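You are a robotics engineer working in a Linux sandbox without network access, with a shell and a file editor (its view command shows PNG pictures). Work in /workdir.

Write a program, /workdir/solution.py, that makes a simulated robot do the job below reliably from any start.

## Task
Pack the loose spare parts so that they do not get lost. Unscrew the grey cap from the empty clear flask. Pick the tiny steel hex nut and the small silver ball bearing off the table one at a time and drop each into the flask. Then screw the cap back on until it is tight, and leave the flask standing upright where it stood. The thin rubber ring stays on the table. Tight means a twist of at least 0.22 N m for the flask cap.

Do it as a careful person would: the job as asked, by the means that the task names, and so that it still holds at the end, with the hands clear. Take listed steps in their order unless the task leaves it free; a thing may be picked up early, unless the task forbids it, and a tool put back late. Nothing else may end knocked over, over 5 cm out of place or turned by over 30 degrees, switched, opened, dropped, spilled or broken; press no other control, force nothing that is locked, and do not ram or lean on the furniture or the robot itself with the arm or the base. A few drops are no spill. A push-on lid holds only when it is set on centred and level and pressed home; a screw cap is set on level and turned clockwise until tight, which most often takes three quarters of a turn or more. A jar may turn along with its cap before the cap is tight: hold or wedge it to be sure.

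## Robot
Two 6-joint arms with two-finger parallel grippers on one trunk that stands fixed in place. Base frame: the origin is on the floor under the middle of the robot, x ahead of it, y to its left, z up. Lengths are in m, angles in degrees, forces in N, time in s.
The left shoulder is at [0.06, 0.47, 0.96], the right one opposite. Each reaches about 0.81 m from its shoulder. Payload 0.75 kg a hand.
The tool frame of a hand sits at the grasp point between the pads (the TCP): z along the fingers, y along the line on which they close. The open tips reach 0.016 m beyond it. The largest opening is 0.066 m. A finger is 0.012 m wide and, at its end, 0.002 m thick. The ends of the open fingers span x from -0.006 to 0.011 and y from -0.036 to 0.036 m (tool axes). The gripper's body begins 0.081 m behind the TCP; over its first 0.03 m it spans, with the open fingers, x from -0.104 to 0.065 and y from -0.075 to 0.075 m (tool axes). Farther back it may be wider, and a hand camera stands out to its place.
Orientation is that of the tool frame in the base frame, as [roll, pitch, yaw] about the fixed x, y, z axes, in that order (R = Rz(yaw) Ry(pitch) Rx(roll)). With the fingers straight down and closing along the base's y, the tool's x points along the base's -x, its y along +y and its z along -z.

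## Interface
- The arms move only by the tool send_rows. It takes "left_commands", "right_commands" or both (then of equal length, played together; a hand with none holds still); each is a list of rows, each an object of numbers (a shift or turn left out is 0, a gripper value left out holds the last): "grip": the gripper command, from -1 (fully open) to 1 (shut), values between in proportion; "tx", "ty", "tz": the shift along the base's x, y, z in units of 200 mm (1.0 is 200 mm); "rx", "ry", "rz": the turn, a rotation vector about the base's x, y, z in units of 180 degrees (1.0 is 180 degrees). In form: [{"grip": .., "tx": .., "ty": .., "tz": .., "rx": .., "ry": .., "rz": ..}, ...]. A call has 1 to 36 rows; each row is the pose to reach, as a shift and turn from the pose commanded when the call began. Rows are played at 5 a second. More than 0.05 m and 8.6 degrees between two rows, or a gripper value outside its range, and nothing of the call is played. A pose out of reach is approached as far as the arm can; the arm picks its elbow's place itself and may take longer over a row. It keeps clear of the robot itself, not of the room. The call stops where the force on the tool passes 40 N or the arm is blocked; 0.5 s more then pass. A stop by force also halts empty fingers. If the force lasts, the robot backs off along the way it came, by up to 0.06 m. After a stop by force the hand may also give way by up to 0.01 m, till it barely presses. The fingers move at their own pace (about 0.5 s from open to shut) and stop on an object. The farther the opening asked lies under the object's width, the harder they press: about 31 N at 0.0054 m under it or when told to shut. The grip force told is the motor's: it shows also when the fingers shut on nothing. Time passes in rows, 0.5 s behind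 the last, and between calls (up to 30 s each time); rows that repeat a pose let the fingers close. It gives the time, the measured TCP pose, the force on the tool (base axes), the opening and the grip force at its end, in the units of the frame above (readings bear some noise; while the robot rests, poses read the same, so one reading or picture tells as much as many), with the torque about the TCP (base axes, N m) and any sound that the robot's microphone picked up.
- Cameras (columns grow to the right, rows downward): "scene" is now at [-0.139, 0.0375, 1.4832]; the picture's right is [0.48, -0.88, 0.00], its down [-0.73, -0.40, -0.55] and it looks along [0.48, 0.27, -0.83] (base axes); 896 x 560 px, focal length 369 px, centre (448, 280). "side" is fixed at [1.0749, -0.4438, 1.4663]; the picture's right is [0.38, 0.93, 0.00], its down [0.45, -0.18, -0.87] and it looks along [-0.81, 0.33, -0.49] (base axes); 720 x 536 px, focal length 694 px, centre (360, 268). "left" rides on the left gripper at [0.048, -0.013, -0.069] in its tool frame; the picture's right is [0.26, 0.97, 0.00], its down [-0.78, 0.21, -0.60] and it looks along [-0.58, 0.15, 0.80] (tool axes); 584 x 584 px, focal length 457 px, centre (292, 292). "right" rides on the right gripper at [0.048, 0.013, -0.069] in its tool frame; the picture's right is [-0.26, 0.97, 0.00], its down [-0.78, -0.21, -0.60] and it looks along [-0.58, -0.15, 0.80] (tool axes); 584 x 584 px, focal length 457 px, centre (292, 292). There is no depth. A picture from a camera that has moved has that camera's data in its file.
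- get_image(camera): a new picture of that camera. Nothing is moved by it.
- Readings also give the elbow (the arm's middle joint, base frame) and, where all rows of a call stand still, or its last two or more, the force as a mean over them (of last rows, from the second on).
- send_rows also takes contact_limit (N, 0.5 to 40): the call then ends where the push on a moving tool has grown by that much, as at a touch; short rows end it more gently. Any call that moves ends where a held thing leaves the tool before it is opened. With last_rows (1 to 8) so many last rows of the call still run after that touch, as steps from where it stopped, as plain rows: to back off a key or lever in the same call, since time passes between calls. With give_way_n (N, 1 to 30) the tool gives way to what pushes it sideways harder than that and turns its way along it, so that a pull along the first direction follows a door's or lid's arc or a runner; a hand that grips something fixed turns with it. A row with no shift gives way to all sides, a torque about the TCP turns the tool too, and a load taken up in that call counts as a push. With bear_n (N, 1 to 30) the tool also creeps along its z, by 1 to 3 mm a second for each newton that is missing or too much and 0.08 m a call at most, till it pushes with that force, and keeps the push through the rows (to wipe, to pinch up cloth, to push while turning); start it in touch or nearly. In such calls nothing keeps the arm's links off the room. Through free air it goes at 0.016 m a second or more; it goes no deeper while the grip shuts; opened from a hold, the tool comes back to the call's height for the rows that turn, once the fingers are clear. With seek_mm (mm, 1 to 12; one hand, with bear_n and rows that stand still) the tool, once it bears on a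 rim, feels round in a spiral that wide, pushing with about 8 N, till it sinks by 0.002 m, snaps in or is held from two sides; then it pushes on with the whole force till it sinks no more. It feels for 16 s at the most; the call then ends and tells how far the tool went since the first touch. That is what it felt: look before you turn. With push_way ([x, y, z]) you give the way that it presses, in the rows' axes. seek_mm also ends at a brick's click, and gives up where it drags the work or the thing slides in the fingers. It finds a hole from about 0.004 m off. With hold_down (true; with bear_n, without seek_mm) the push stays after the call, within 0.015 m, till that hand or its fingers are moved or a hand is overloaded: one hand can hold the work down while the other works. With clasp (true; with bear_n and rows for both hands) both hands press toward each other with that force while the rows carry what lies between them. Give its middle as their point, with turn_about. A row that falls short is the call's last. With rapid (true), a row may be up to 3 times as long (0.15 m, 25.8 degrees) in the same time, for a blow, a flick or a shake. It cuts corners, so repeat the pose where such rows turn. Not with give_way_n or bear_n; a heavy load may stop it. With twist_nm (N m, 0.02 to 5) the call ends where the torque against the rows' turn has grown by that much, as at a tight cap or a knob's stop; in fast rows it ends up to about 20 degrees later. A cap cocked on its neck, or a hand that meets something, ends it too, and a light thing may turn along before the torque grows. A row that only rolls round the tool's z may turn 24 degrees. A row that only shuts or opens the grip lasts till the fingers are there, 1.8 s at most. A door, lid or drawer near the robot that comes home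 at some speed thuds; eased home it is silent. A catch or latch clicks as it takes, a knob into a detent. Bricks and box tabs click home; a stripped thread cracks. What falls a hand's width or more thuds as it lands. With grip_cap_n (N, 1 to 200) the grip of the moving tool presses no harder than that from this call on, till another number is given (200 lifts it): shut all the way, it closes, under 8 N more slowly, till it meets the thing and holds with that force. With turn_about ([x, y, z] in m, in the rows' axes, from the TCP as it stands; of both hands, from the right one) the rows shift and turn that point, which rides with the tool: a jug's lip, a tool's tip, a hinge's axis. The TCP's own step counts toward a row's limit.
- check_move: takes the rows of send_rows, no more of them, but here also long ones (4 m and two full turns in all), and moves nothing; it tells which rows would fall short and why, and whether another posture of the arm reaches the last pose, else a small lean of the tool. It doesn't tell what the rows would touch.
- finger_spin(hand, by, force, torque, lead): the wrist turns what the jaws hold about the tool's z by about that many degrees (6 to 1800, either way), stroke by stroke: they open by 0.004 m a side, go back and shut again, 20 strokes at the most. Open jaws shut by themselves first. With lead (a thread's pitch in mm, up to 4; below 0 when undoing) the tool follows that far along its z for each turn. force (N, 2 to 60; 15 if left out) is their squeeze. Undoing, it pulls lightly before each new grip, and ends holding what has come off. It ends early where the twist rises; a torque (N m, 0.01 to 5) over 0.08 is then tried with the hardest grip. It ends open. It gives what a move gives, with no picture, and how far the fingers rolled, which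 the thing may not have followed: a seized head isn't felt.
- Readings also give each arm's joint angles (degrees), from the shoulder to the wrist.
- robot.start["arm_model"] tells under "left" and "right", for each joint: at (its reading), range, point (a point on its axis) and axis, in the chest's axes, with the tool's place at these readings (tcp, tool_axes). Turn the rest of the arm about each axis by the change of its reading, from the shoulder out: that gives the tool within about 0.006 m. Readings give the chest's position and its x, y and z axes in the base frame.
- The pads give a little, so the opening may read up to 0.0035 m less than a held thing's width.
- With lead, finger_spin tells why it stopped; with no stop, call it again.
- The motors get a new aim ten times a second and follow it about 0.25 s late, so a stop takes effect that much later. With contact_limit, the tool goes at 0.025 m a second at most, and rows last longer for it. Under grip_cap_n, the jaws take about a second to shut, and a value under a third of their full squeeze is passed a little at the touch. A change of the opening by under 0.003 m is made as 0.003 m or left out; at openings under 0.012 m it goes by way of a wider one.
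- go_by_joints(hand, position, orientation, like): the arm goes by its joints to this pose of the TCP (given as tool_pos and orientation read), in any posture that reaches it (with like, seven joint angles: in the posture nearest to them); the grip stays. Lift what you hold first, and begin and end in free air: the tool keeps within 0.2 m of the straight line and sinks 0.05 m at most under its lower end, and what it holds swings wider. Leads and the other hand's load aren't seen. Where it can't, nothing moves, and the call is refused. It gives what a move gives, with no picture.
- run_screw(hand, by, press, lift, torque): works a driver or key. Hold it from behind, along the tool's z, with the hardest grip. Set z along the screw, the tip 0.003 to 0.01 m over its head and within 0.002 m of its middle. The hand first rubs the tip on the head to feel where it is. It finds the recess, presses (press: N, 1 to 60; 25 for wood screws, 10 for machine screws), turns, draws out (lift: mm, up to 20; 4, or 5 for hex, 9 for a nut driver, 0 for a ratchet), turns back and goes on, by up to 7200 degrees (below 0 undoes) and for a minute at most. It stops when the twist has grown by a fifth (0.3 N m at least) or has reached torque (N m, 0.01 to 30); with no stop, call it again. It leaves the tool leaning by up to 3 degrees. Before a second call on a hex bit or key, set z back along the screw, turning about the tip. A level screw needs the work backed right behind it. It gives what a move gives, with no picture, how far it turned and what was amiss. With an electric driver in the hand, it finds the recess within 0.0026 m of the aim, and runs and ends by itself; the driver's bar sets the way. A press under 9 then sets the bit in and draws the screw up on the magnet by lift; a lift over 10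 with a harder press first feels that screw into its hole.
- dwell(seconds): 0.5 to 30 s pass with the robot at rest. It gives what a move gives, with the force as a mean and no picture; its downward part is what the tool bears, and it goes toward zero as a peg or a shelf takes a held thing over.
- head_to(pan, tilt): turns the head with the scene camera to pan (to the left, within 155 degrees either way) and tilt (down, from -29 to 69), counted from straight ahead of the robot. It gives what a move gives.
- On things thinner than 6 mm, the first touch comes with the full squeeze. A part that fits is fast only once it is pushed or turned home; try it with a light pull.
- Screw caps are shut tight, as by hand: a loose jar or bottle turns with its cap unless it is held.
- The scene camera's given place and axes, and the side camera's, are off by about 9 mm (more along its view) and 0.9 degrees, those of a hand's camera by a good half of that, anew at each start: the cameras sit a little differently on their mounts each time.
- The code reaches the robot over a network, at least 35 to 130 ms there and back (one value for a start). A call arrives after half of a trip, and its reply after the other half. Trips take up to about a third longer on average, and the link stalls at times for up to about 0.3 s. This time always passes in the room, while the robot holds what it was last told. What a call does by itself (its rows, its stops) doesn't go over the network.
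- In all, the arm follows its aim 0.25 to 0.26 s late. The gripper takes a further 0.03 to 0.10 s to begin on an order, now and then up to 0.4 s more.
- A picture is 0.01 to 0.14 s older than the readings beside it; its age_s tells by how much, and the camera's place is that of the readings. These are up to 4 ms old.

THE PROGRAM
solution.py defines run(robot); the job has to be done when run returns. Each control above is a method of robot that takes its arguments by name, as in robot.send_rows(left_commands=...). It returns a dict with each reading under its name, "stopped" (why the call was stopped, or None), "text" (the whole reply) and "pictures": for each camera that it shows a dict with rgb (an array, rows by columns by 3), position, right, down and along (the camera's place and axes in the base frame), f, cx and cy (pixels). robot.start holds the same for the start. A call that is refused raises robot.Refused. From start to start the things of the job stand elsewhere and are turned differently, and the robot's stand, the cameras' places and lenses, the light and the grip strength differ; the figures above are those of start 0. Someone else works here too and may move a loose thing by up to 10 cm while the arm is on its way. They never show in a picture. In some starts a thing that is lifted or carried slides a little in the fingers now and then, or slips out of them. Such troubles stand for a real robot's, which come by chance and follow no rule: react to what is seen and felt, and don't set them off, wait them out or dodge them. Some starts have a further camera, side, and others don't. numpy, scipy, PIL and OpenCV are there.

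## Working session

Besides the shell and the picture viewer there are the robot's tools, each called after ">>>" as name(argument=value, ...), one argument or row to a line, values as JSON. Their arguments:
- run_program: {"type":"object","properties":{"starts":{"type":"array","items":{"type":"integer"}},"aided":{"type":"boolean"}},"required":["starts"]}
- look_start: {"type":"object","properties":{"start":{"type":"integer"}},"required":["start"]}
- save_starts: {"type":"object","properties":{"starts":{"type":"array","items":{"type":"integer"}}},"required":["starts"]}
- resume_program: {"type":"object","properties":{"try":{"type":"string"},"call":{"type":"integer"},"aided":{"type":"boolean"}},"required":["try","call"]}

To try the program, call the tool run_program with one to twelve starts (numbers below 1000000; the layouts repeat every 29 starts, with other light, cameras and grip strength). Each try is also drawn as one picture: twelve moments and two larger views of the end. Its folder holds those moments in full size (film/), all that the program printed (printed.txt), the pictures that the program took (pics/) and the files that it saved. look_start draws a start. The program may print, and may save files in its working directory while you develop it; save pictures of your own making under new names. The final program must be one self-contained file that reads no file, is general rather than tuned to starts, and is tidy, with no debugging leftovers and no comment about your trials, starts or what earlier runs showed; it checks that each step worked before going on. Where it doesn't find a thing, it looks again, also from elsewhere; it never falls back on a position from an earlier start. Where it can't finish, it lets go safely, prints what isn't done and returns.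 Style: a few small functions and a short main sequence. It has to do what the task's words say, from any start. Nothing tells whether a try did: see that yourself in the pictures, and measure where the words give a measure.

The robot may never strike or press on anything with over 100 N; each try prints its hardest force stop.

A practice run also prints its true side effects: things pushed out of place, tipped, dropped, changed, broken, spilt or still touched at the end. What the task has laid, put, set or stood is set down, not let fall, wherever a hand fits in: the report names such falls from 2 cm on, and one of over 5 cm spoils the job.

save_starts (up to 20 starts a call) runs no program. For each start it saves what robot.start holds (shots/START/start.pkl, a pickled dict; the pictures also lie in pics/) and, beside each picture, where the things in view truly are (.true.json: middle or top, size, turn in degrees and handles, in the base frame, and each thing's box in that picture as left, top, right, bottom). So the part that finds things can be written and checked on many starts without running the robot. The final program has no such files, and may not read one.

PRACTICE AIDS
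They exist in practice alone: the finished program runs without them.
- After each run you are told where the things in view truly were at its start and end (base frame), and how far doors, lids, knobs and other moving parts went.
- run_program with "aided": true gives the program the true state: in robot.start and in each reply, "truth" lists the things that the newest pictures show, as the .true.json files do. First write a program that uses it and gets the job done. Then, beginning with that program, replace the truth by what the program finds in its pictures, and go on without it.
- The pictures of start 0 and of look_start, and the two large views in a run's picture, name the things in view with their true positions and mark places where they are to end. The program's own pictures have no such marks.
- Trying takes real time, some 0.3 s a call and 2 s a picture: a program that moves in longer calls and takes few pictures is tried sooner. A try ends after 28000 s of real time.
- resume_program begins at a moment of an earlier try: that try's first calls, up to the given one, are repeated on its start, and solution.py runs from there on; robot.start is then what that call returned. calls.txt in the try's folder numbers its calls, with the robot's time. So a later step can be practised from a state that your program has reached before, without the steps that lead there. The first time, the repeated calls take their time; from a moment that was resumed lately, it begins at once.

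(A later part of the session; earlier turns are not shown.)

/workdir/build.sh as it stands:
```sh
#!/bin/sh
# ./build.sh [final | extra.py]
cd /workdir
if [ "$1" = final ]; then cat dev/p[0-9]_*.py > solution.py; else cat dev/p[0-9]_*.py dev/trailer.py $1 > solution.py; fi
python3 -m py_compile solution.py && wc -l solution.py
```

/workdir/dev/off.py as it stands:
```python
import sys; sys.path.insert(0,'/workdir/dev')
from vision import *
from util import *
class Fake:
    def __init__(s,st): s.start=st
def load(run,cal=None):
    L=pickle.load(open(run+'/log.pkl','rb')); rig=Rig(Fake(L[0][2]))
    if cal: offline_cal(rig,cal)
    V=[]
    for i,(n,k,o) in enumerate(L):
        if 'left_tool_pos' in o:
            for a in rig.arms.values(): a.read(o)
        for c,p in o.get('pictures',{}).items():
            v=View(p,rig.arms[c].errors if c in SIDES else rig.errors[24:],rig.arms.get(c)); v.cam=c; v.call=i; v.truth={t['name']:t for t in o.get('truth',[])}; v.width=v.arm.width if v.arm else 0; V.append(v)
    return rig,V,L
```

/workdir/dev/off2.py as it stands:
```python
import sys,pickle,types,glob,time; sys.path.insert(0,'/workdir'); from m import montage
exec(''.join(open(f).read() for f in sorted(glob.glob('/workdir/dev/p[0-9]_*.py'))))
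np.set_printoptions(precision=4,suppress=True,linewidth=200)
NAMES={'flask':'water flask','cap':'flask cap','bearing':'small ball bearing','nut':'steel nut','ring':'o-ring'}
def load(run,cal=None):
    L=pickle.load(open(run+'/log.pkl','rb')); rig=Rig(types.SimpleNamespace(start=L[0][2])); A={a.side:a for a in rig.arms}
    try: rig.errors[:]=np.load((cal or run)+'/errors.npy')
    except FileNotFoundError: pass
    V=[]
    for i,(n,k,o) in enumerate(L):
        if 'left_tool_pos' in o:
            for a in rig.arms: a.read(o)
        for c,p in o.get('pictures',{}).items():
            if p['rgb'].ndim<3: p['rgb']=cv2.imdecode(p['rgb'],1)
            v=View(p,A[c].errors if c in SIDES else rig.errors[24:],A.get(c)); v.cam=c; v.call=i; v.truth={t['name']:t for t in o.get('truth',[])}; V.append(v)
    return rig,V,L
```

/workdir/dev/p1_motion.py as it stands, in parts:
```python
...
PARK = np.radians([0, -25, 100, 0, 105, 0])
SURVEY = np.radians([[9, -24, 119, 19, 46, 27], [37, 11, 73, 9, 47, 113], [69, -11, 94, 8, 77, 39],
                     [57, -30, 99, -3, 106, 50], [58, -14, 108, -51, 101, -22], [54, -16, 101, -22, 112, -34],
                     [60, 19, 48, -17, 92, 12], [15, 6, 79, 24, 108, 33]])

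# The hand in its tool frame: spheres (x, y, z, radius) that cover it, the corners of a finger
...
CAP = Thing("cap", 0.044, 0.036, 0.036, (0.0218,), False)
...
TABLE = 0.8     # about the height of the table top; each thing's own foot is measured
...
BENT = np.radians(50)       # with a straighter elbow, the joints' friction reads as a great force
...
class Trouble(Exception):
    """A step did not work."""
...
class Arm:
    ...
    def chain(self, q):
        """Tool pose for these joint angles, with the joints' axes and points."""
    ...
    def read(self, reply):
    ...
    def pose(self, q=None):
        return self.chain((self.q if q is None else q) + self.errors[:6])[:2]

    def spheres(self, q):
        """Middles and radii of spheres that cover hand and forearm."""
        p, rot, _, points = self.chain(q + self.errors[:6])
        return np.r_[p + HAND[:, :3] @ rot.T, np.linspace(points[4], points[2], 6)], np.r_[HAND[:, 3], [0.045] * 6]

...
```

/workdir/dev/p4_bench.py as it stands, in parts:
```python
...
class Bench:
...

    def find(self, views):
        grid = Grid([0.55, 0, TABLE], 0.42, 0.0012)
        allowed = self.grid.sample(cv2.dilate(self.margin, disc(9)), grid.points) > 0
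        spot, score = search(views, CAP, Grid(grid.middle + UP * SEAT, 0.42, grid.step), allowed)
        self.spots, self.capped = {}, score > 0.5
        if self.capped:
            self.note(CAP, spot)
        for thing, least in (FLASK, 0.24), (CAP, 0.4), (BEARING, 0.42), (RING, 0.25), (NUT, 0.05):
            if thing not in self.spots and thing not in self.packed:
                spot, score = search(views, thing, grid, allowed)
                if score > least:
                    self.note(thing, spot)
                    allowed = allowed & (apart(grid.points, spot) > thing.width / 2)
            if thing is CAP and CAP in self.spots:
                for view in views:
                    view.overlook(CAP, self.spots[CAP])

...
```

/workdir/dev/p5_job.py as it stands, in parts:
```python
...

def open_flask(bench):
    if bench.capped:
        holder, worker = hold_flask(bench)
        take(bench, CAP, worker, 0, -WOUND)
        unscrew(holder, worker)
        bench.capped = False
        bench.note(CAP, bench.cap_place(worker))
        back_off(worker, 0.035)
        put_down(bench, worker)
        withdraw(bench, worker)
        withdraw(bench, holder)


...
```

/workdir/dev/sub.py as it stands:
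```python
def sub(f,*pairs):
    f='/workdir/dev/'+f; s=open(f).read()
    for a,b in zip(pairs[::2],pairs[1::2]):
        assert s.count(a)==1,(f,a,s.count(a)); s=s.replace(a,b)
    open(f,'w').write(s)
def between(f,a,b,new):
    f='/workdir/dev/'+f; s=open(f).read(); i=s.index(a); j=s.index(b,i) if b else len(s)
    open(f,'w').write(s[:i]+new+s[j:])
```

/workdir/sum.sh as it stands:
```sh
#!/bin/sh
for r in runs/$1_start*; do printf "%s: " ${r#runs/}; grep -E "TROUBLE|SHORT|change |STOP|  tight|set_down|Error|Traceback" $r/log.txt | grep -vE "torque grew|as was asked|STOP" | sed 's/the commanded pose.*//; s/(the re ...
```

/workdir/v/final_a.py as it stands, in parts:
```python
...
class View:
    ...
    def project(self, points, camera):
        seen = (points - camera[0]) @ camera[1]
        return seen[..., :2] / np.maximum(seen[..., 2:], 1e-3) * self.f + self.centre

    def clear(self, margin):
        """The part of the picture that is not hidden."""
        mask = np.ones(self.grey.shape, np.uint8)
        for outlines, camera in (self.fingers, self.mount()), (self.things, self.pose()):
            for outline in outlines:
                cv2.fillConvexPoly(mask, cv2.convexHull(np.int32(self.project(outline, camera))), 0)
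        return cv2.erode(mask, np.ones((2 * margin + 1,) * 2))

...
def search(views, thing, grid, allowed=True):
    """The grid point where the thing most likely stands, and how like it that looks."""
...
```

```bash
cd /workdir; cat runs/035_start2918/log.txt; cat dev/design.py | head -70
```

```text
36 search cap [0.3076 0.0924 0.941 ] 0.44 off [ 6.6 -2.6 -0. ] tilt 0
36 search flask [0.3028 0.09   0.8   ] 0.34 off [ 1.8 -5.   0. ] tilt 0
36 search cap [0.7072 0.1344 0.8   ] 0.28 off [ 406.2   39.4 -141. ] tilt 0
36 search bearing [0.376  0.2496 0.8   ] 0.72 off [ 5.  -2.4  0. ] tilt 0
36 search ring [ 0.5824 -0.1884  0.8   ] 0.45 off [ 2.4 -3.4  0. ] tilt 0
36 search nut [ 0.5572 -0.0684  0.8   ] 0.23 off [ 2.2 -3.4  0. ] tilt 0
72 search cap [0.3052 0.0924 0.941 ] 0.68 off [ 4.2 -2.6 -0. ] tilt 0
72 search bearing [0.376  0.2508 0.8   ] 0.71 off [ 5.  -1.2  0. ] tilt 0
72 search ring [ 0.5824 -0.1896  0.8   ] 0.38 off [ 2.4 -4.6  0. ] tilt 0
72 search nut [ 0.556  -0.0684  0.8   ] 0.29 off [ 1.  -3.4  0. ] tilt 0
108 search cap [0.3064 0.0924 0.941 ] 0.66 off [ 5.4 -2.6 -0. ] tilt 0
108 search bearing [0.376  0.2496 0.8   ] 0.70 off [ 5.  -2.4  0. ] tilt 0
108 search ring [ 0.5812 -0.1896  0.8   ] 0.46 off [ 1.2 -4.6  0. ] tilt 0
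108 search nut [ 0.5572 -0.0684  0.8   ] 0.28 off [ 2.2 -3.4  0. ] tilt 0
108 end; sim time 180.4 cpu 31
from off import *
from cal import *
import ba
HAND=np.array([[.004,.034,.008,.009],[.003,.04,-.015,.014],[0,.046,-.045,.024],[0,.055,-.085,.033],[0,0,-.1,.05],[.045,0,-.09,.03],[-.055,0,-.11,.035],[-.095,0,-.11,.04],[0,0,-.15,.05],[0,0,-.2,.05]])
HAND=np.r_[HAND,HAND[:4]*[1,-1,1,1]]
seed=int(sys.argv[1]); N=int(sys.argv[2]); rng=np.random.default_rng(seed)
clouds=[]
for run in('runs/004_start0','runs/004_start6'):
    V,K,ci,pi,xy,f=ba.setup(run); x,w,(P,R)=pickle.load(open(run+'/ba.pkl','rb')); r,X=ba.resid(P,R,ci,pi,xy,f,w)
    ok=np.bincount(pi,np.linalg.norm(r,axis=1)<1)>=3; X=X[ok]; X=X[(np.abs(X)<3).all(1)]; clouds.append(X[rng.choice(len(X),300)])
    print(len(X),np.percentile(X,[10,50,90],axis=0))
X=np.r_[clouds[0],clouds[1]-[.13,0,0]]
rig,V,L=load('runs/004_start0'); V=[v for v in V if v.arm and v.call>0]
proto={s:[v for v in V if v.cam==s][0] for s in SIDES}
mask={s:cv2.dilate((finger_mask([v for v in V if v.cam==s])<80).astype(np.uint8),np.ones((13,13)))==0 for s in SIDES}
gx,gy=np.meshgrid(np.arange(.22,.73,.05),np.arange(-.42,.43,.06)); G=np.c_[gx.ravel(),gy.ravel(),np.full(gx.size,.8)]
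def vis(s,p,R,X):
    v=proto[s]; Y=(X-p)@R; u=Y[:,:2]/Y[:,2:]*v.f+292; ok=(Y[:,2]>0)&(u>8).all(1)&(u<575).all(1); ui=np.clip(u,0,583).astype(int); return ok&mask[s][ui[:,1],ui[:,0]]
def cam(s,q):
    v=proto[s]; v.q=q; p,R=v.pose(np.zeros(12)); J=np.zeros((6,24)); o=12*(s=='right')
    for k in range(12):
        p1,R1=v.pose(1e-5*np.eye(12)[k]); J[:,o+k]=np.r_[p1-p,turn_vector(R1@R.T)]/1e-5
    d=X-p; n=np.linalg.norm(d,axis=1); g=G-p; gn=np.linalg.norm(g,axis=1)
    cover=vis(s,p,R,G)*np.clip((.68-gn)/.2,0,1)*(-g[:,2]/gn>.55)
    return dict(p=p,J=J,d=d/n[:,None],n=n,ok=vis(s,p,R,X),cover=cover)
A=rig.arms['left']; C=[]
while len(C)<500:
    q=np.radians(rng.uniform([-10,-60,30,-60,30,-100],[75,30,130,60,122,150])); p,R=A.chain(q)[:2]; H=p+HAND[:,:3]@R.T
    if (H[:,2]-HAND[:,3]).min()<1.03 or p[2]>1.3 or p[1]<.03 or p[0]<.15 or R[2,2]>-.6: continue
    c=[cam(s,q) for s in SIDES]
    if min(k['ok'].sum() for k in c)<40 and c[0]['cover'].sum()<25: continue
    C.append((q,c))
cache={}
def pair(a,b):
    key=(id(a),id(b))
    if key not in cache:
        ok=a['ok']&b['ok']&((a['d']*b['d']).sum(1)>np.cos(np.radians(27)))&(abs(np.log(a['n']/b['n']))<.55); F=0
        if ok.sum()>=25:
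            u,v=a['d'][ok],b['d'][ok]; t=b['p']-a['p']; s=np.sqrt((np.cross(u,t)**2+np.cross(v,t)**2).sum(1))[:,None]; n=np.cross(u,v)
            Jm=(np.c_[-n,np.cross(u,np.cross(v,t))]@a['J']+np.c_[n,np.cross(v,np.cross(t,u))]@b['J'])/s*457/.8
            F=Jm.T@Jm*min(.4,40/ok.sum())
        cache[key]=F
    return cache[key]
prior=np.diag(1/np.tile([.03,.01,.01,.05,.04,.04]+[.003]*3+[.007]*3,2)**2)
for k,s in enumerate(SIDES):
    v=proto[s]; px=lambda e:(lambda Y:(Y[:,:2]/Y[:,2:]*457).ravel())((np.array([[.0086,-.033,.016],[.0086,.033,.016]])-v.place-e[6:9])@(turn(e[9:])@v.axes))
    Jm=np.zeros((4,24)); Jm[:,12*k:12*k+12]=np.array([(px(1e-6*e)-px(0*e))/1e-6 for e in np.eye(12)]).T/1.5; prior+=Jm.T@Jm
T=[]
for k,s in enumerate(SIDES):
    a=rig.arms[s]; sg=1-2*k
    for P,lean in[((.42,.15,.96),0),((.3,.1,.96),0),((.55,.1,.81),20),((.35,.1,.81),0),((.45,-.12,.885),80)]:
        P=np.array(P)*[1,sg,1]; h=np.arctan2(*(P-a.shoulder)[1::-1]); q=a.solve(P,tool_axes(h,np.radians(lean)),np.radians([45,0,80,0,90,0])); p,R,ax,pt=a.chain(q)
        J=np.zeros((6,24)); J[:,12*k:12*k+6]=np.hstack([np.cross(ax,p-pt),ax]).T*np.array([1e3]*3+[57*4]*3)[:,None]; T.append(J)
T=np.array(T)
def cost(S,show=False):
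    W=[c for i in sorted(S) for c in C[i][1]]; F=prior+sum(pair(a,b) for a,b in itertools.combinations(W,2)); Cv=np.linalg.inv(F)
    var=np.einsum('nij,jk,nik->ni',T,Cv,T); cover=sum(w['cover'] for w in W)
    if show: print(np.sqrt(var.mean(0)),np.degrees(np.sqrt(np.diag(Cv)))[:12]); print(cover.reshape(gx.shape).T.round(1))
    return var.sum(1).mean()+3*np.mean(np.clip(3-cover,0,3)**2)
S=list(rng.choice(500,N,replace=False))
for it in range(3):
    for k in range(N):
        S[k]=min([i for i in range(500) if i not in S[:k]+S[k+1:]],key=lambda i:cost(S[:k]+[i]+S[k+1:]))
    print(cost(S),flush=True)
cost(S,True)
park=np.radians([0,-19,90,0,109,0]); Q=[C[i][0] for i in S]
wt=np.array([1.5,1.5,1.5,1,1,.8]); best=min(itertools.permutations(range(N)),key=lambda o:sum(np.abs((a-b)*wt).max() for a,b in zip([park]+[Q[i] for i in o],[Q[i] for i in o]+[park])))
for i in best: print(np.degrees(Q[i]).round().astype(int).tolist(),A.chain(Q[i])[0].round(2))
```

```bash
cd /workdir; cat > dev/t33.py <<'E'
exec(open('dev/off2.py').read())
import copy
rig,V,L=load('runs/030_start21'); rig.errors[:]=0
S=[v for v in V if v.call>0][:17]
proto=[S[1],S[9]]; masks=[v.clear(8) for v in proto]
gx,gy=np.meshgrid(np.arange(.22,.68,.025),np.arange(-.3,.31,.025),indexing='ij')
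def cov(q):
    out=[]
    for level in .177,.14,.005:
        tot=0; G=np.dstack([gx,gy,0*gx+TABLE+level])
        for v,m in zip(proto,masks):
            v.q=q; cam=v.pose(); ok=np.ones(gx.shape,bool)
            for d in [(.025,0),(-.025,0),(0,.025),(0,-.025)]:
                P=G+[*d,0]; px=v.project(P,cam); u,w=np.rint(px[...,0]).astype(int),np.rint(px[...,1]).astype(int)
                ok&=(u>=0)&(w>=0)&(u<584)&(w<584)&(m[np.clip(w,0,583),np.clip(u,0,583)]>0)
            r=G-cam[0]; n=np.linalg.norm(r,axis=-1)
            tot=tot+ok*np.minimum(1,.16/n**2)*np.clip(-r[...,2]/n/.7,0,1)**2
        out.append(tot)
    return np.array(out)
shifts=[0,-9,7]; sh=lambda q,s:q+np.radians([s,0,0,0,0,0])
base=[sum(cov(sh(q,s)) for q in SURVEY) for s in shifts]
cost=lambda C:sum(w*np.mean(np.clip(2.6-c,0,3)**3*np.array([1,1,.5])[:,None,None]) for w,c in zip((2,1,1),C))
print('base',cost(base),[b.min(axis=(1,2)) for b in base])
rng=np.random.default_rng(0); a,o=rig.arms; C=[]
om,orad=o.spheres(PARK)
def safe(q):
    for s in shifts:
        m,r=a.spheres(sh(q,s))
        if (m[:,2]-r).min()<1.07 or (np.linalg.norm(m[:,None]-om,axis=2)-r[:,None]-orad).min()<.1: return False
    p,R=a.chain(q)[:2]
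    return p[2]<1.33 and p[0]>.17 and q[2]>BENT
while len(C)<1500:
    q=np.radians(rng.uniform([10,-35,50,-55,40,-90],[72,25,120,55,112,130]).round())
    if safe(q) and a.chain(q)[1][2,2]<-.6: C.append((q,[cov(sh(q,s)) for s in shifts]))
cur=base; new=[]
for k in range(2):
    q,c=min(C,key=lambda e:cost([x+y for x,y in zip(cur,e[1])]))
    for it in range(300):
        q2=q+np.radians(rng.normal(0,3,6).round())
        if safe(q2) and np.all(q2>np.radians([10,-35,50,-55,40,-90])) and np.all(q2<np.radians([72,25,120,55,112,130])):
            c2=[cov(sh(q2,s)) for s in shifts]
            if cost([x+y for x,y in zip(cur,c2)])<cost([x+y for x,y in zip(cur,c)]): q,c=q2,c2
    cur=[x+y for x,y in zip(cur,c)]; new.append(q)
    print(np.degrees(q).round().astype(int).tolist(),a.chain(q)[0],cost(cur),[b.min(axis=(1,2)) for b in cur],flush=True)
np.set_printoptions(precision=1)
print(cur[0][0][::-2,::-2])
wt=np.array([1.5,1.5,1.5,1,1,.8]); Q=list(SURVEY)
for q in new:
    Q=min((Q[:i]+[q]+Q[i:] for i in range(1,len(Q)+1)),key=lambda Q:sum(np.abs((x-y)*wt).max() for x,y in zip([PARK]+Q,Q+[PARK])))
    print([np.degrees(q).round().astype(int).tolist() for q in Q])
    print('lowest',min((lambda m,r:(m[:,2]-r).min())(*a.spheres(q)) for x,y in zip([PARK]+Q,Q+[PARK]) for q in np.linspace(x,y,20)))
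E
python3 dev/t33.py
```

```text
base 6.7192796758538105 [array([0., 0., 0.]), array([0., 0., 0.]), array([0.088 , 0.5804, 0.8146])]
[18, -15, 83, 45, 109, 38] [0.2544 0.2665 1.2294] 1.3376885932405764 [array([0.9705, 0.9209, 0.9043]), array([0.5837, 0.    , 0.    ]), array([0.5179, 1.0967, 1.5938])]
[43, -19, 84, 19, 108, 20] [0.2011 0.254  1.201 ] 0.24380208022656347 [array([1.2868, 1.7283, 1.6305]), array([1., 1., 0.]), array([0.6467, 1.1646, 1.9175])]
[[1.8 1.7 2.2 3.  2.6 2.5 3.7 2.5 2.4 3.  2.2 1.7 1.8]
 [2.1 2.3 3.1 3.4 3.  3.1 4.4 3.1 3.  3.4 3.1 2.3 2.1]
 [2.4 3.2 3.  4.1 3.5 3.8 5.1 3.8 3.5 4.1 3.  3.2 2.4]
 [2.9 2.  3.6 2.6 3.2 4.5 5.9 4.5 3.2 2.6 3.6 2.  3. ]
 [3.5 2.5 3.2 2.  1.9 4.2 4.6 4.2 1.9 2.  3.2 2.5 3.6]
 [3.8 2.8 3.  2.2 2.3 3.8 5.3 3.8 2.3 2.2 3.9 2.8 3.8]
 [2.  5.2 3.  2.3 2.4 3.4 4.  3.4 2.4 2.3 3.  5.2 2. ]
 [3.2 3.2 3.3 2.3 2.6 3.4 4.6 4.  2.6 2.3 3.3 3.2 3.2]
 [3.2 3.2 3.3 2.4 2.5 4.4 3.5 4.4 2.5 2.4 3.3 3.2 3.2]
 [2.  3.  3.  3.4 3.5 2.6 3.6 2.6 3.5 3.4 3.  3.  2. ]]
[[9, -24, 119, 19, 46, 27], [37, 11, 73, 9, 47, 113], [69, -11, 94, 8, 77, 39], [57, -30, 99, -3, 106, 50], [58, -14, 108, -51, 101, -22], [54, -16, 101, -22, 112, -34], [60, 19, 48, -17, 92, 12], [18, -15, 83, 45, 109, 38], [15, 6, 79, 24, 108, 33]]
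lowest 1.0501336644743142
[[9, -24, 119, 19, 46, 27], [37, 11, 73, 9, 47, 113], [69, -11, 94, 8, 77, 39], [57, -30, 99, -3, 106, 50], [58, -14, 108, -51, 101, -22], [54, -16, 101, -22, 112, -34], [43, -19, 84, 19, 108, 20], [60, 19, 48, -17, 92, 12], [18, -15, 83, 45, 109, 38], [15, 6, 79, 24, 108, 33]]
lowest 1.0501336644743142
```

```bash
cd /workdir; ./build.sh
```

```text
1052 solution.py
```

>>> run_program(
  starts=[303,2904],
  aided=true,
)

```text
start 303: the program ran to its end; ended at 361 s after 183 calls; force stops 0; side effects: none; picture: runs/036_start303/film.png
truly, at the start (base frame, m): water flask middle [0.265, -0.089, 0.887], turned -106.0 degrees; small ball bearing middle [0.245, 0.017, 0.804], turned -169.0 degrees; steel nut middle [0.294, -0.206, 0.802], turned -83.0 degrees; flask cap middle [0.265, -0.089, 0.959], turned -106.0 degrees; o-ring middle [0.466, -0.3, 0.801], turned -90.0 degrees
truly, at the end (base frame, m): water flask middle [0.262, -0.083, 0.887], turned -105.0 degrees; small ball bearing middle [0.262, -0.083, 0.811], turned -164.0 degrees; steel nut middle [0.256, -0.097, 0.806], turned -18.0 degrees; flask cap middle [0.262, -0.083, 0.96], turned -49.0 degrees; o-ring middle [0.466, -0.3, 0.801], turned -90.0 degrees
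The job is done.

start 2904: the program ran to its end; ended at 484 s after 255 calls; force stops 1, the hardest at 40 N; side effects: none; picture: runs/036_start2904/film.png
truly, at the start (base frame, m): water flask middle [0.263, 0.017, 0.887], turned 155.0 degrees; small ball bearing middle [0.278, 0.235, 0.804], turned 87.0 degrees; flask cap middle [0.263, 0.017, 0.959], turned 155.0 degrees
truly, at the end (base frame, m): water flask middle [0.262, 0.015, 0.887], turned 155.0 degrees; small ball bearing middle [0.258, 0.011, 0.808], turned -1.0 degrees; steel nut middle [0.276, 0.018, 0.806], turned -114.0 degrees
the bearing is not where it was; looking again
The job is done.
```

```bash
cd /workdir; grep -n -B8 -A6 "STOP.*force" runs/036_start2904/log.txt | cut -c1-260 | head -60; echo; grep -n -B6 -A8 TROUBLE runs/036_start2904/log.txt | cut -c1-200; ./sum.sh 036
```

```text
116-169   grip 0.066 r [0.2964 0.0116 0.8846] w 0.0660 F [-4.4 -5.4  6. ] tw 0.00 q7 -2
117-170   line [-0.4  0.8 -1.4] r [ 0.27   -0.0407  0.8932] w 0.0660 F [ 4.5 10.9 -9.3] tw -0.02 q7 -2
118-172 plan bearing left [ 0. 60.]
119-174   pin l bearing [0.2394 0.144  0.7982] 0.66 off [-3.6  0.  -1.8] tilt 0
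120-175   line [-0.2 -1.  -2.9] l [0.2446 0.1429 0.8363] w 0.0480 F [ 2.3 -1.8  7.1] tw 0.04 q7 59
121-176   pin l bearing [0.2404 0.1448 0.7966] 0.63 off [-2.6  0.8 -3.4] tilt 0
122-177   settle [ 0.8  0.  -1.4]
123-178   line [-0.3  0.9  1.8] l [0.2457 0.1456 0.8144] w 0.0465 F [ 0.6  0.2 23.1] tw 0.10 q7 59
124:179   STOP stopped in row 1 (left hand): the force on the tool passed its limit at 40 N (the readings are from after the stop); the commanded pose is now the measured one
125-179 !! TROUBLE the left arm was stopped in row 1 (left hand): the force on the tool passed its limit at 40 N (the readings are from after the stop); the commanded pose is now the measured one
126-180   grip 0.031 l [0.2454 0.1448 0.8148] w 0.0309 F [-3.8  4.8  0.4] tw -0.06 q7 60
127-181   grip 0.025 l [0.2459 0.1442 0.8148] w 0.0272 F [ 1.7 -1.7  0.6] tw 0.07 q7 59
128-182   grip 0.000 l [0.2457 0.1446 0.8149] w 0.0268 F [-2.5  5.1  0.8] tw -0.02 q7 59
129-183   line [-2.3  2.  -3.7] l [0.2435 0.1466 0.8461] w 0.0265 F [ -0.6  -0.6 -10.2] tw 0.03 q7 59
130-183 plan bearing left [10.  0.]

71-97   change 0.451
72-97 ==pack bearing
73-98 plan bearing left [0. 0.]
74-100   pin l bearing [0.2748 0.2354 0.7977] 0.67 off [-3.2  0.4 -2.3] tilt 0
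75-101   line [ 0.4 -1.1 -1.3] l [0.2789 0.2302 0.8374] w 0.0480 F [ 1.3 -1.4  6.4] tw 0.05 q7 -1
76-102   pin l bearing [0.2673 0.2492 0.798 ] 0.02 off [ 24.3 105.2  -2. ] tilt 0
77:102 !! TROUBLE the bearing is not where it was
78-102 ==recover
79-102 ==withdraw left
80-103   grip 0.048 l [0.2786 0.2306 0.8369] w 0.0480 F [ 1.1 -1.5  6.6] tw 0.04 q7 -1
81-104   line [-1.7  1.6 -3. ] l [0.2773 0.232  0.8739] w 0.0480 F [-0.1  1.1 -9.7] tw -0.02 q7 0
82-105 ==withdraw right
83-106   grip 0.066 r [ 0.2715 -0.4745  1.1365] w 0.0660 F [ 4.4 -0.1  2.5] tw -0.01 q7 0
84-143 search cap [0.7924 0.1176 0.941 ] 0.24 off [365.4 -72.4 141. ] tilt 0
85-143 search flask [0.2788 0.0612 0.8   ] 0.66 off [-5.2  1.2  0. ] tilt 0
--
119-174   pin l bearing [0.2394 0.144  0.7982] 0.66 off [-3.6  0.  -1.8] tilt 0
120-175   line [-0.2 -1.  -2.9] l [0.2446 0.1429 0.8363] w 0.0480 F [ 2.3 -1.8  7.1] tw 0.04 q7 59
121-176   pin l bearing [0.2404 0.1448 0.7966] 0.63 off [-2.6  0.8 -3.4] tilt 0
122-177   settle [ 0.8  0.  -1.4]
123-178   line [-0.3  0.9  1.8] l [0.2457 0.1456 0.8144] w 0.0465 F [ 0.6  0.2 23.1] tw 0.10 q7 59
124-179   STOP stopped in row 1 (left hand): the force on the tool passed its limit at 40 N (the readings are from after the stop); the commanded pose is now the measured one
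125:179 !! TROUBLE the left arm was stopped in row 1 (left hand): the force on the tool passed its limit at 40 N (the readings are from after the stop); the commanded pose is now the measured one
126-180   grip 0.031 l [0.2454 0.1448 0.8148] w 0.0309 F [-3.8  4.8  0.4] tw -0.06 q7 60
127-181   grip 0.025 l [0.2459 0.1442 0.8148] w 0.0272 F [ 1.7 -1.7  0.6] tw 0.07 q7 59
128-182   grip 0.000 l [0.2457 0.1446 0.8149] w 0.0268 F [-2.5  5.1  0.8] tw -0.02 q7 59
129-183   line [-2.3  2.  -3.7] l [0.2435 0.1466 0.8461] w 0.0265 F [ -0.6  -0.6 -10.2] tw 0.03 q7 59
130-183 plan bearing left [10.  0.]
131-185   pin l flask [0.2933 0.0111 0.7953] 0.78 off [-3.7  0.1 -4.7] tilt 0
132-186   line [-1.  -1.3  0.7] l [0.2869 0.0205 1.0332] w 0.0265 F [ 2.9 -3.2  6.8] tw -0.03 q7 0
133-187   pin l flask [0.2934 0.0106 0.7949] 0.68 off [-3.6 -0.4 -5.1] tilt 0
036_start2904: 52 sd 0.0;69 sd -1.6;97 ch 0.451;102 !! the bearing is not where it was;155 sd 13.9;179 !! the left arm row 1 (left hand): 40 N ;194 ch 0.405;205 sd 0.2;245 tw -0.49;251 sd -4.3;
036_start303: 51 sd -0.3;72 sd -0.4;98 ch 0.489;119 ch 0.306;173 tw -0.46;179 sd 0.7;
```

```bash
cd /workdir; python3 - <<'E'
exec(open('dev/sub.py').read())
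sub('p1_motion.py',
'''SURVEY = np.radians([[9, -24, 119, 19, 46, 27], [37, 11, 73, 9, 47, 113], [69, -11, 94, 8, 77, 39],
                     [57, -30, 99, -3, 106, 50], [58, -14, 108, -51, 101, -22], [54, -16, 101, -22, 112, -34],
                     [60, 19, 48, -17, 92, 12], [15, 6, 79, 24, 108, 33]])''',
'''SURVEY = np.radians([[9, -24, 119, 19, 46, 27], [37, 11, 73, 9, 47, 113], [69, -11, 94, 8, 77, 39],
                     [57, -30, 99, -3, 106, 50], [58, -14, 108, -51, 101, -22], [54, -16, 101, -22, 112, -34],
                     [60, 19, 48, -17, 92, 12], [43, -19, 84, 19, 108, 20], [18, -15, 83, 45, 109, 38],
                     [15, 6, 79, 24, 108, 33]])''')
sub('p4_bench.py',
'''    def find(self, views):
''','''    def find(self, views):
        """Notes where the things stand. The cap is on the flask if it shows better there than on the table."""
''',
'''        self.spots, self.capped = {}, score > 0.5
''','''        self.spots, self.capped = {}, score > max(search(views, CAP, grid, allowed)[1], 0.35 if self.capped else 0.5)
''')
sub('p5_job.py',
'''def open_flask(bench):
    if bench.capped:
''','''def open_flask(bench):
    if CAP not in bench.spots:
        raise Trouble("the cap is seen neither on the flask nor on the table")
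    if bench.capped:
''')
E
./build.sh
```

```text
1056 solution.py
```

>>> run_program(
  starts=[2918,3005,3034,3063,3092,2904,2903,2916],
  aided=true,
)

```text
start 2918: the program ran to its end; ended at 373 s after 187 calls; force stops 0; side effects: none; picture: runs/037_start2918/film.png
truly, at the start (base frame, m): water flask middle [0.301, 0.095, 0.887], turned 97.0 degrees; small ball bearing middle [0.371, 0.252, 0.804], turned -81.0 degrees; steel nut middle [0.555, -0.065, 0.802], turned -135.0 degrees; flask cap middle [0.301, 0.095, 0.959], turned 97.0 degrees
truly, at the end (base frame, m): water flask middle [0.298, 0.09, 0.887], turned 97.0 degrees; small ball bearing middle [0.301, 0.093, 0.811], turned -97.0 degrees; steel nut middle [0.294, 0.084, 0.806], turned 127.0 degrees; flask cap middle [0.298, 0.09, 0.96], turned 156.0 degrees
The job is done.

start 3005: the program ran to its end; ended at 462 s after 242 calls; force stops 0; side effects: none; picture: runs/037_start3005/film.png
truly, at the start (base frame, m): water flask middle [0.301, 0.095, 0.887], turned 97.0 degrees; small ball bearing middle [0.371, 0.252, 0.804], turned -81.0 degrees; steel nut middle [0.555, -0.065, 0.802], turned -135.0 degrees; flask cap middle [0.301, 0.095, 0.959], turned 97.0 degrees
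truly, at the end (base frame, m): water flask middle [0.299, 0.093, 0.887], turned 99.0 degrees; small ball bearing middle [0.299, 0.089, 0.811], turned -86.0 degrees; steel nut middle [0.299, 0.099, 0.806], turned -106.0 degrees; flask cap middle [0.299, 0.093, 0.96], turned 155.0 degrees
the nut is not where it was; looking again
The job is done.

start 3034: the program ran to its end; ended at 489 s after 271 calls; force stops 1, the hardest at 40 N; side effects: none; picture: runs/037_start3034/film.png
truly, at the start (base frame, m): water flask middle [0.301, 0.095, 0.887], turned 97.0 degrees; small ball bearing middle [0.371, 0.252, 0.804], turned -81.0 degrees; steel nut middle [0.555, -0.065, 0.802], turned -135.0 degrees; flask cap middle [0.301, 0.095, 0.959], turned 97.0 degrees
truly, at the end (base frame, m): water flask middle [0.298, 0.091, 0.887], turned 96.0 degrees; small ball bearing middle [0.301, 0.092, 0.811], turned 10.0 degrees; steel nut middle [0.304, 0.102, 0.806], turned -115.0 degrees; flask cap middle [0.298, 0.091, 0.959], turned 132.0 degrees
the bearing is not where it was; looking again
The job is done.

start 3063: the program ran to its end; ended at 370 s after 200 calls; force stops 0; side effects: none; picture: runs/037_start3063/film.png
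truly, at the start (base frame, m): water flask middle [0.301, 0.095, 0.887], turned 97.0 degrees; small ball bearing middle [0.371, 0.252, 0.804], turned -81.0 degrees; steel nut middle [0.555, -0.065, 0.802], turned -135.0 degrees; flask cap middle [0.301, 0.095, 0.959], turned 97.0 degrees
truly, at the end (base frame, m): water flask middle [0.297, 0.088, 0.887], turned 103.0 degrees; small ball bearing middle [0.302, 0.092, 0.811], turned -97.0 degrees; steel nut middle [0.295, 0.085, 0.806], turned 50.0 degrees; flask cap middle [0.297, 0.088, 0.96], turned 137.0 degrees
The job is done.

start 3092: the program ran to its end; ended at 375 s after 191 calls; force stops 0; side effects: none; picture: runs/037_start3092/film.png
truly, at the start (base frame, m): water flask middle [0.301, 0.095, 0.887], turned 97.0 degrees; small ball bearing middle [0.371, 0.252, 0.804], turned -81.0 degrees; steel nut middle [0.555, -0.065, 0.802], turned -135.0 degrees; flask cap middle [0.301, 0.095, 0.959], turned 97.0 degrees
truly, at the end (base frame, m): water flask middle [0.298, 0.091, 0.887], turned 98.0 degrees; small ball bearing middle [0.301, 0.092, 0.812], turned 29.0 degrees; steel nut middle [0.3, 0.094, 0.806], turned -166.0 degrees; flask cap middle [0.298, 0.091, 0.96], turned 155.0 degrees
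The job is done.

start 2904: the program ran to its end; ended at 455 s after 247 calls; force stops 0; side effects: none; picture: runs/037_start2904/film.png
truly, at the start (base frame, m): water flask middle [0.263, 0.017, 0.887], turned 155.0 degrees; small ball bearing middle [0.278, 0.235, 0.804], turned 87.0 degrees; flask cap middle [0.263, 0.017, 0.959], turned 155.0 degrees
truly, at the end (base frame, m): water flask middle [0.26, 0.017, 0.887], turned 162.0 degrees; small ball bearing middle [0.264, 0.027, 0.818], turned -22.0 degrees; steel nut middle [0.272, 0.011, 0.806], turned 92.0 degrees
the nut is not where it was; looking again
The job is done.

start 2903: the program ran to its end; ended at 364 s after 193 calls; force stops 1, the hardest at 40 N; side effects: none; picture: runs/037_start2903/film.png
truly, at the start (base frame, m): water flask middle [0.305, 0.009, 0.887], turned 33.0 degrees; small ball bearing middle [0.321, 0.111, 0.804], turned -81.0 degrees; steel nut middle [0.419, -0.213, 0.802], turned 40.0 degrees; flask cap middle [0.305, 0.009, 0.959], turned 33.0 degrees; o-ring middle [0.486, -0.25, 0.801], turned -90.0 degrees
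truly, at the end (base frame, m): water flask middle [0.302, 0.015, 0.887], turned 37.0 degrees; small ball bearing middle [0.301, 0.021, 0.808], turned -72.0 degrees
the nut slipped out of the fingers
The job is done.

start 2916: the program ran to its end; ended at 419 s after 211 calls; force stops 0; side effects: none; picture: runs/037_start2916/film.png
truly, at the start (base frame, m): water flask middle [0.337, -0.004, 0.887], turned 73.0 degrees; small ball bearing middle [0.293, 0.073, 0.804], turned 23.0 degrees; steel nut middle [0.432, -0.116, 0.802], turned 178.0 degrees; flask cap middle [0.337, -0.004, 0.959], turned 73.0 degrees
truly, at the end (base frame, m): water flask middle [0.33, 0.006, 0.887], turned 69.0 degrees; small ball bearing middle [0.337, -0.001, 0.818], turned 48.0 degrees; steel nut middle [0.338, 0.016, 0.806], turned 116.0 degrees
The job is done.
```

```bash
cd /workdir; ./sum.sh 037; for r in runs/037_start*; do echo $r; grep ' search ' $r/log.txt | sed 's/\[[^]]*\] \([0-9.]*\) off/\1/; s/tilt.*//' | awk '{printf "%s ",$0} END{print ""}' | sed 's/search //g; s/  */ /g' | cut -c1-520; done; grep -B4 -A4 "STOP.*force" runs/037_start3034/log.txt runs/037_start2903/log.txt -h | cut -c1-170; echo; grep -A45 "==pack nut" runs/037_start2903/log.txt | cut -c1-150
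```

```text
037_start2903: 62 sd 0.0;81 sd -1.1;94 !! the right arm row 1 (right hand): 40 N ;101 !! the right arm row 3 (right hand): the held thing left the tool; ;104 ch 0.481;124 ch 0.398;183 tw -0.51;189 sd -1.9;
037_start2904: 62 sd -0.1;80 sd -1.1;91 !! the nut is not where it was;164 ch 0.467;184 ch 0.367;185 SHORT out of reach, approached as far as the arm can: row 15 (row 15: the arm can't take that pose from ;237 tw -0.44;243 sd -0.2;
037_start2916: 60 sd 0.2;79 sd -0.5;98 sd 0.7;124 ch 0.342;148 ch 0.315;161 sd -0.4;201 tw -0.48;207 sd -3.8;
037_start2918: 61 sd -0.2;81 sd 0.6;109 ch 0.537;129 ch 0.488;177 tw -0.47;183 sd -0.9;
037_start3005: 60 sd -0.1;77 sd 3.4;88 !! the nut is not where it was;159 ch 0.343;182 ch 0.222;232 tw -0.46;238 sd -3.3;
037_start3034: 61 sd -0.6;79 sd -0.3;111 ch 0.361;116 !! the bearing is not where it was;173 !! the left arm row 1 (left hand): 40 N ;189 ch 0.346;247 tw -0.74;254 sd 16.9;270 SHORT out of reach, approached as far as the arm can: row 13 (row 13: the arm can't take that pose from ;
037_start3063: 61 sd -0.1;76 sd 0.6;105 ch 0.315;127 ch 0.357;189 tw -0.49;196 sd 0.1;
037_start3092: 60 sd -0.0;78 sd -0.0;108 ch 0.316;132 ch 0.413;180 tw -0.43;186 sd -3.2;190 SHORT out of reach, approached as far as the arm can: row 13 (row 13: the arm can't take that pose from ;
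runs/037_start2903
48 cap 0.74 [ 0.2 -0.6 -0. ] 48 cap 0.29 [ 401. 177. -141.] 48 bearing 0.72 [-0.2 0.6 0. ] 48 ring 0.57 [-2. -2. 0.] 48 nut 0.39 [-3.4 -1.8 0. ] 
runs/037_start2904
48 cap 0.79 [-2.2 1. -0. ] 48 cap 0.27 [ 385.4 140.2 -141. ] 48 bearing 0.75 [-2.8 1.4 0. ] 48 ring 0.53 [-4. 1.4 0. ] 48 nut 0.32 [-4. 0.6 0. ] 140 cap 0.24 [-156.6 -102.4 141. ] 140 cap 0.80 [-3. 3.2 0. ] 140 flask 0.68 [-3. 3.2 0. ] 140 cap 0.80 [-3. 3.2 0. ] 140 bearing 0.74 [-2.8 2.6 0. ] 140 ring 0.50 [-5.2 0.2 0. ] 140 nut 0.37 [-4.4 -0.4 0. ] 
runs/037_start2916
48 cap 0.78 [ 0.6 0.4 -0. ] 48 cap 0.26 [ 370.2 175.6 -141. ] 48 bearing 0.66 [0.2 1.4 0. ] 48 ring 0.51 [-0. 1.2 0. ] 48 nut 0.33 [-0.8 0.8 0. ] 
runs/037_start2918
48 cap 0.76 [ 4.2 -1.4 -0. ] 48 cap 0.25 [ 405. 37. -141.] 48 bearing 0.74 [ 5. -2.4 0. ] 48 ring 0.44 [ 2.4 -2.2 0. ] 48 nut 0.26 [ 1. -1. 0.] 
runs/037_start3005
48 cap 0.75 [ 4.2 -3.8 -0. ] 48 cap 0.28 [ 406.2 37. -141. ] 48 bearing 0.74 [ 3.8 -4.8 0. ] 48 ring 0.52 [ 1.2 -4.6 0. ] 48 nut 0.29 [-0.2 -4.6 0. ] 137 cap 0.33 [-162. -197.6 141. ] 137 cap 0.79 [ 4.8 -5.6 0. ] 137 flask 0.67 [ 1.8 -4.4 0. ] 137 cap 0.79 [ 4.8 -5.6 0. ] 137 bearing 0.73 [ 3.8 -4.8 0. ] 137 ring 0.49 [ 1.2 -4.6 0. ] 137 nut 0.26 [-0.2 -5. 0. ] 
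runs/037_start3034
48 cap 0.79 [ 4.2 -2.6 -0. ] 48 cap 0.24 [ 409.8 8.2 -141. ] 48 bearing 0.74 [ 5. -3.6 0. ] 48 ring 0.51 [ 2.4 -3.4 0. ] 48 nut 0.28 [ 2.2 -3.4 0. ] 165 cap 0.36 [-142.4 -192.4 141. ] 165 cap 0.79 [ 5.2 -2.8 0. ] 165 flask 0.64 [ 3. -2. 0.] 165 cap 0.79 [ 5.2 -2.8 0. ] 165 bearing 0.76 [ 5. -2.2 0. ] 165 ring 0.48 [ 2.4 -3.4 0. ] 
runs/037_start3063
48 cap 0.77 [ 4.2 -2.6 -0. ] 48 cap 0.24 [ 414.6 109. -141. ] 48 bearing 0.74 [ 5. -3.6 0. ] 48 ring 0.40 [ 2.4 -3.4 0. ] 48 nut 0.28 [ 1. -3.4 0. ] 
runs/037_start3092
48 cap 0.79 [ 3. -2.6 -0. ] 48 cap 0.25 [ 401.4 38.2 -141. ] 48 bearing 0.76 [ 5. -3.6 0. ] 48 ring 0.54 [ 1.2 -4.6 0. ] 48 nut 0.29 [-0.2 -3.4 0. ] 
76   line [-1.1 -0.6 -3.2] l [0.3594 0.1069 0.9813] w 0.0420 F [ -0.7   2.5 -10.5] tw -0.04 q7 167
77   line [-2.  -2.7  1.8] l [0.3574 0.104  1.0181] w 0.0420 F [-1.   3.4 -8.5] tw 0.04 q7 167
77 ==put_down left
77 plan cap left [0. 0.]
79   STOP stopped in row 10 (left hand): the force on the tool changed by as much as was asked; the commanded pose now lies on the row's line, as far along as the tool go
79   line [-1.7 -0.8  2.7] l [0.4936 0.3241 0.8224] w 0.0420 F [-2.6  1.3  0.9] tw -0.05 q7 3
79   set_down -0.3
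79 ==withdraw left
80   grip 0.066 l [0.4941 0.324  0.8221] w 0.0660 F [ 8.3 -3.8  1.4] tw 0.02 q7 3
--
169   line [ 0.7 -1.8 -1.6] l [0.4494 0.2366 0.8383] w 0.0480 F [ 2.4 -1.3  6.3] tw -0.01 q7 -57
170   pin l bearing [0.4489 0.2436 0.7973] 0.64 off [ 5.9 -3.4 -2.7] tilt 0
171   settle [-0.4  0.5 -1.1]
172   line [0.4 0.6 2.7] l [0.4492 0.2387 0.816 ] w 0.0467 F [ 3.5 -1.9 18.6] tw -0.13 q7 -57
173   STOP stopped in row 1 (left hand): the force on the tool passed its limit at 40 N (the readings are from after the stop); the commanded pose is now the measured one
173 !! TROUBLE the left arm was stopped in row 1 (left hand): the force on the tool passed its limit at 40 N (the readings are from after the stop); the commanded pose is
174   grip 0.031 l [0.4503 0.2388 0.8163] w 0.0311 F [-3.5  1.6 -0.8] tw 0.05 q7 -57
175   grip 0.025 l [0.4503 0.2388 0.8164] w 0.0272 F [-3.2  2.2 -1.1] tw -0.02 q7 -57
176   grip 0.000 l [0.4504 0.2387 0.8165] w 0.0266 F [-3.6  2.1 -0.4] tw 0.04 q7 -57
--
91   line [-0.5  0.6 -1. ] r [ 0.4226 -0.2171  0.837 ] w 0.0300 F [2.3 2.2 6. ] tw -0.07 q7 60
92   pin r nut [ 0.418  -0.2163  0.7978] 0.53 off [-1.  -3.3 -2.2] tilt 0
92   settle [-0.5  1.1  0.2]
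93   line [0.4 0.5 3.5] r [ 0.4236 -0.2178  0.8153] w 0.0289 F [ 2.4  1.6 18.7] tw -0.16 q7 61
94   STOP stopped in row 1 (right hand): the force on the tool passed its limit at 40 N (the readings are from after the stop); the commanded pose is now the measured one
94 !! TROUBLE the right arm was stopped in row 1 (right hand): the force on the tool passed its limit at 40 N (the readings are from after the stop); the commanded pose i
95   grip 0.014 r [ 0.4241 -0.2169  0.8158] w 0.0141 F [ 1.  -0.9 -0.6] tw -0.00 q7 61
96   grip 0.008 r [ 0.4243 -0.2175  0.8157] w 0.0096 F [ 0.8  0.6 -0.8] tw 0.03 q7 61
97   grip 0.000 r [ 0.424  -0.2172  0.8157] w 0.0092 F [4.4 3.1 1.6] tw -0.01 q7 61

87 ==pack nut
88 plan nut right [  0. -30.]
90   pin r nut [ 0.418  -0.2158  0.799 ] 0.54 off [-1.  -2.8 -1. ] tilt 0
90   askew -26
90 plan nut right [  0. -56.]
91   line [-0.5  0.6 -1. ] r [ 0.4226 -0.2171  0.837 ] w 0.0300 F [2.3 2.2 6. ] tw -0.07 q7 60
92   pin r nut [ 0.418  -0.2163  0.7978] 0.53 off [-1.  -3.3 -2.2] tilt 0
92   settle [-0.5  1.1  0.2]
93   line [0.4 0.5 3.5] r [ 0.4236 -0.2178  0.8153] w 0.0289 F [ 2.4  1.6 18.7] tw -0.16 q7 61
94   STOP stopped in row 1 (right hand): the force on the tool passed its limit at 40 N (the readings are from after the stop); the commanded pose is 
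94 !! TROUBLE the right arm was stopped in row 1 (right hand): the force on the tool passed its limit at 40 N (the readings are from after the stop); 
95   grip 0.014 r [ 0.4241 -0.2169  0.8158] w 0.0141 F [ 1.  -0.9 -0.6] tw -0.00 q7 61
96   grip 0.008 r [ 0.4243 -0.2175  0.8157] w 0.0096 F [ 0.8  0.6 -0.8] tw 0.03 q7 61
97   grip 0.000 r [ 0.424  -0.2172  0.8157] w 0.0092 F [4.4 3.1 1.6] tw -0.01 q7 61
98   line [-2.  -1.5 -3.2] r [ 0.4219 -0.2188  0.8475] w 0.0092 F [-1.1  0.5 -8.3] tw -0.02 q7 61
98 plan nut right [0. 0.]
100   pin r flask [ 0.3414 -0.0966  0.7968] 0.82 off [ 0.4 -1.6 -3.2] tilt 0
101   STOP stopped in row 3 (right hand): the held thing left the tool; the commanded pose is now the measured one
101    heard: thud
101 !! TROUBLE the right arm was stopped in row 3 (right hand): the held thing left the tool; the commanded pose is now the measured one
101 ==withdraw right
102   grip 0.030 r [ 0.339  -0.0905  1.059 ] w 0.0300 F [-3.3 -4.9 -2.1] tw -0.06 q7 6
104   change 0.481
104 ==pack bearing
105 plan bearing left [0. 0.]
107   pin l bearing [0.3198 0.1113 0.8   ] 0.67 off [-1.2  0.3 -0. ] tilt 0
108   line [ 0. -1. -1.] l [0.3231 0.1059 0.84  ] w 0.0477 F [ 3.2 -1.2  5.3] tw 0.01 q7 1
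109   pin l bearing [0.3202 0.1114 0.7991] 0.63 off [-0.8  0.4 -0.9] tilt 0
109   settle [-0.3 -1.  -0.1]
110   line [-1.6 -0.1  1.8] l [0.3218 0.1069 0.817 ] w 0.0477 F [ 2.4 -1.7 19.8] tw 0.18 q7 1
111   grip 0.031 l [0.3201 0.1049 0.8169] w 0.0314 F [ 0.  -1.6 18.8] tw 0.09 q7 1
112   grip 0.025 l [0.3201 0.1047 0.8169] w 0.0274 F [-6.5  4.9 16.2] tw 0.08 q7 1
113   grip 0.000 l [0.3206 0.1049 0.8169] w 0.0266 F [-1.8  0.4 17.1] tw 0.06 q7 1
114   line [ 0.5  1.4 -6. ] l [0.3212 0.1062 0.8459] w 0.0266 F [ 0.1  1.  -9.3] tw -0.03 q7 1
114 plan bearing left [30.  0.]
116   pin l flask [ 0.3392 -0.0961  0.7966] 0.84 off [-1.8 -1.1 -3.4] tilt 0
117   line [-0.6 -0.4 -2.8] l [ 0.3191 -0.057   1.0208] w 0.0266 F [-0.5  3.8  3.1] tw -0.04 q7 1
118   pin l flask [ 0.3395 -0.0965  0.796 ] 0.79 off [-1.5 -1.5 -4. ] tilt 0
119   line [ 0.2  0.6 -2.9] l [ 0.3379 -0.0923  1.0053] w 0.0266 F [-14.   21.6  -6.1] tw 0.03 q7 2
120   settle [-0.5 -0.2 -1.6]
120 ==withdraw left
121    heard: thud
121   grip 0.048 l [ 0.3366 -0.0928  0.9984] w 0.0477 F [ 3.2 -5.5  5.8] tw 0.03 q7 1
122   line [0.3 0.  1. ] l [ 0.3283 -0.0749  1.0342] w 0.0477 F [ 12.3 -21.9   4.2] tw 0.02 q7 1
124   change 0.398
124 ==close_flask
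```

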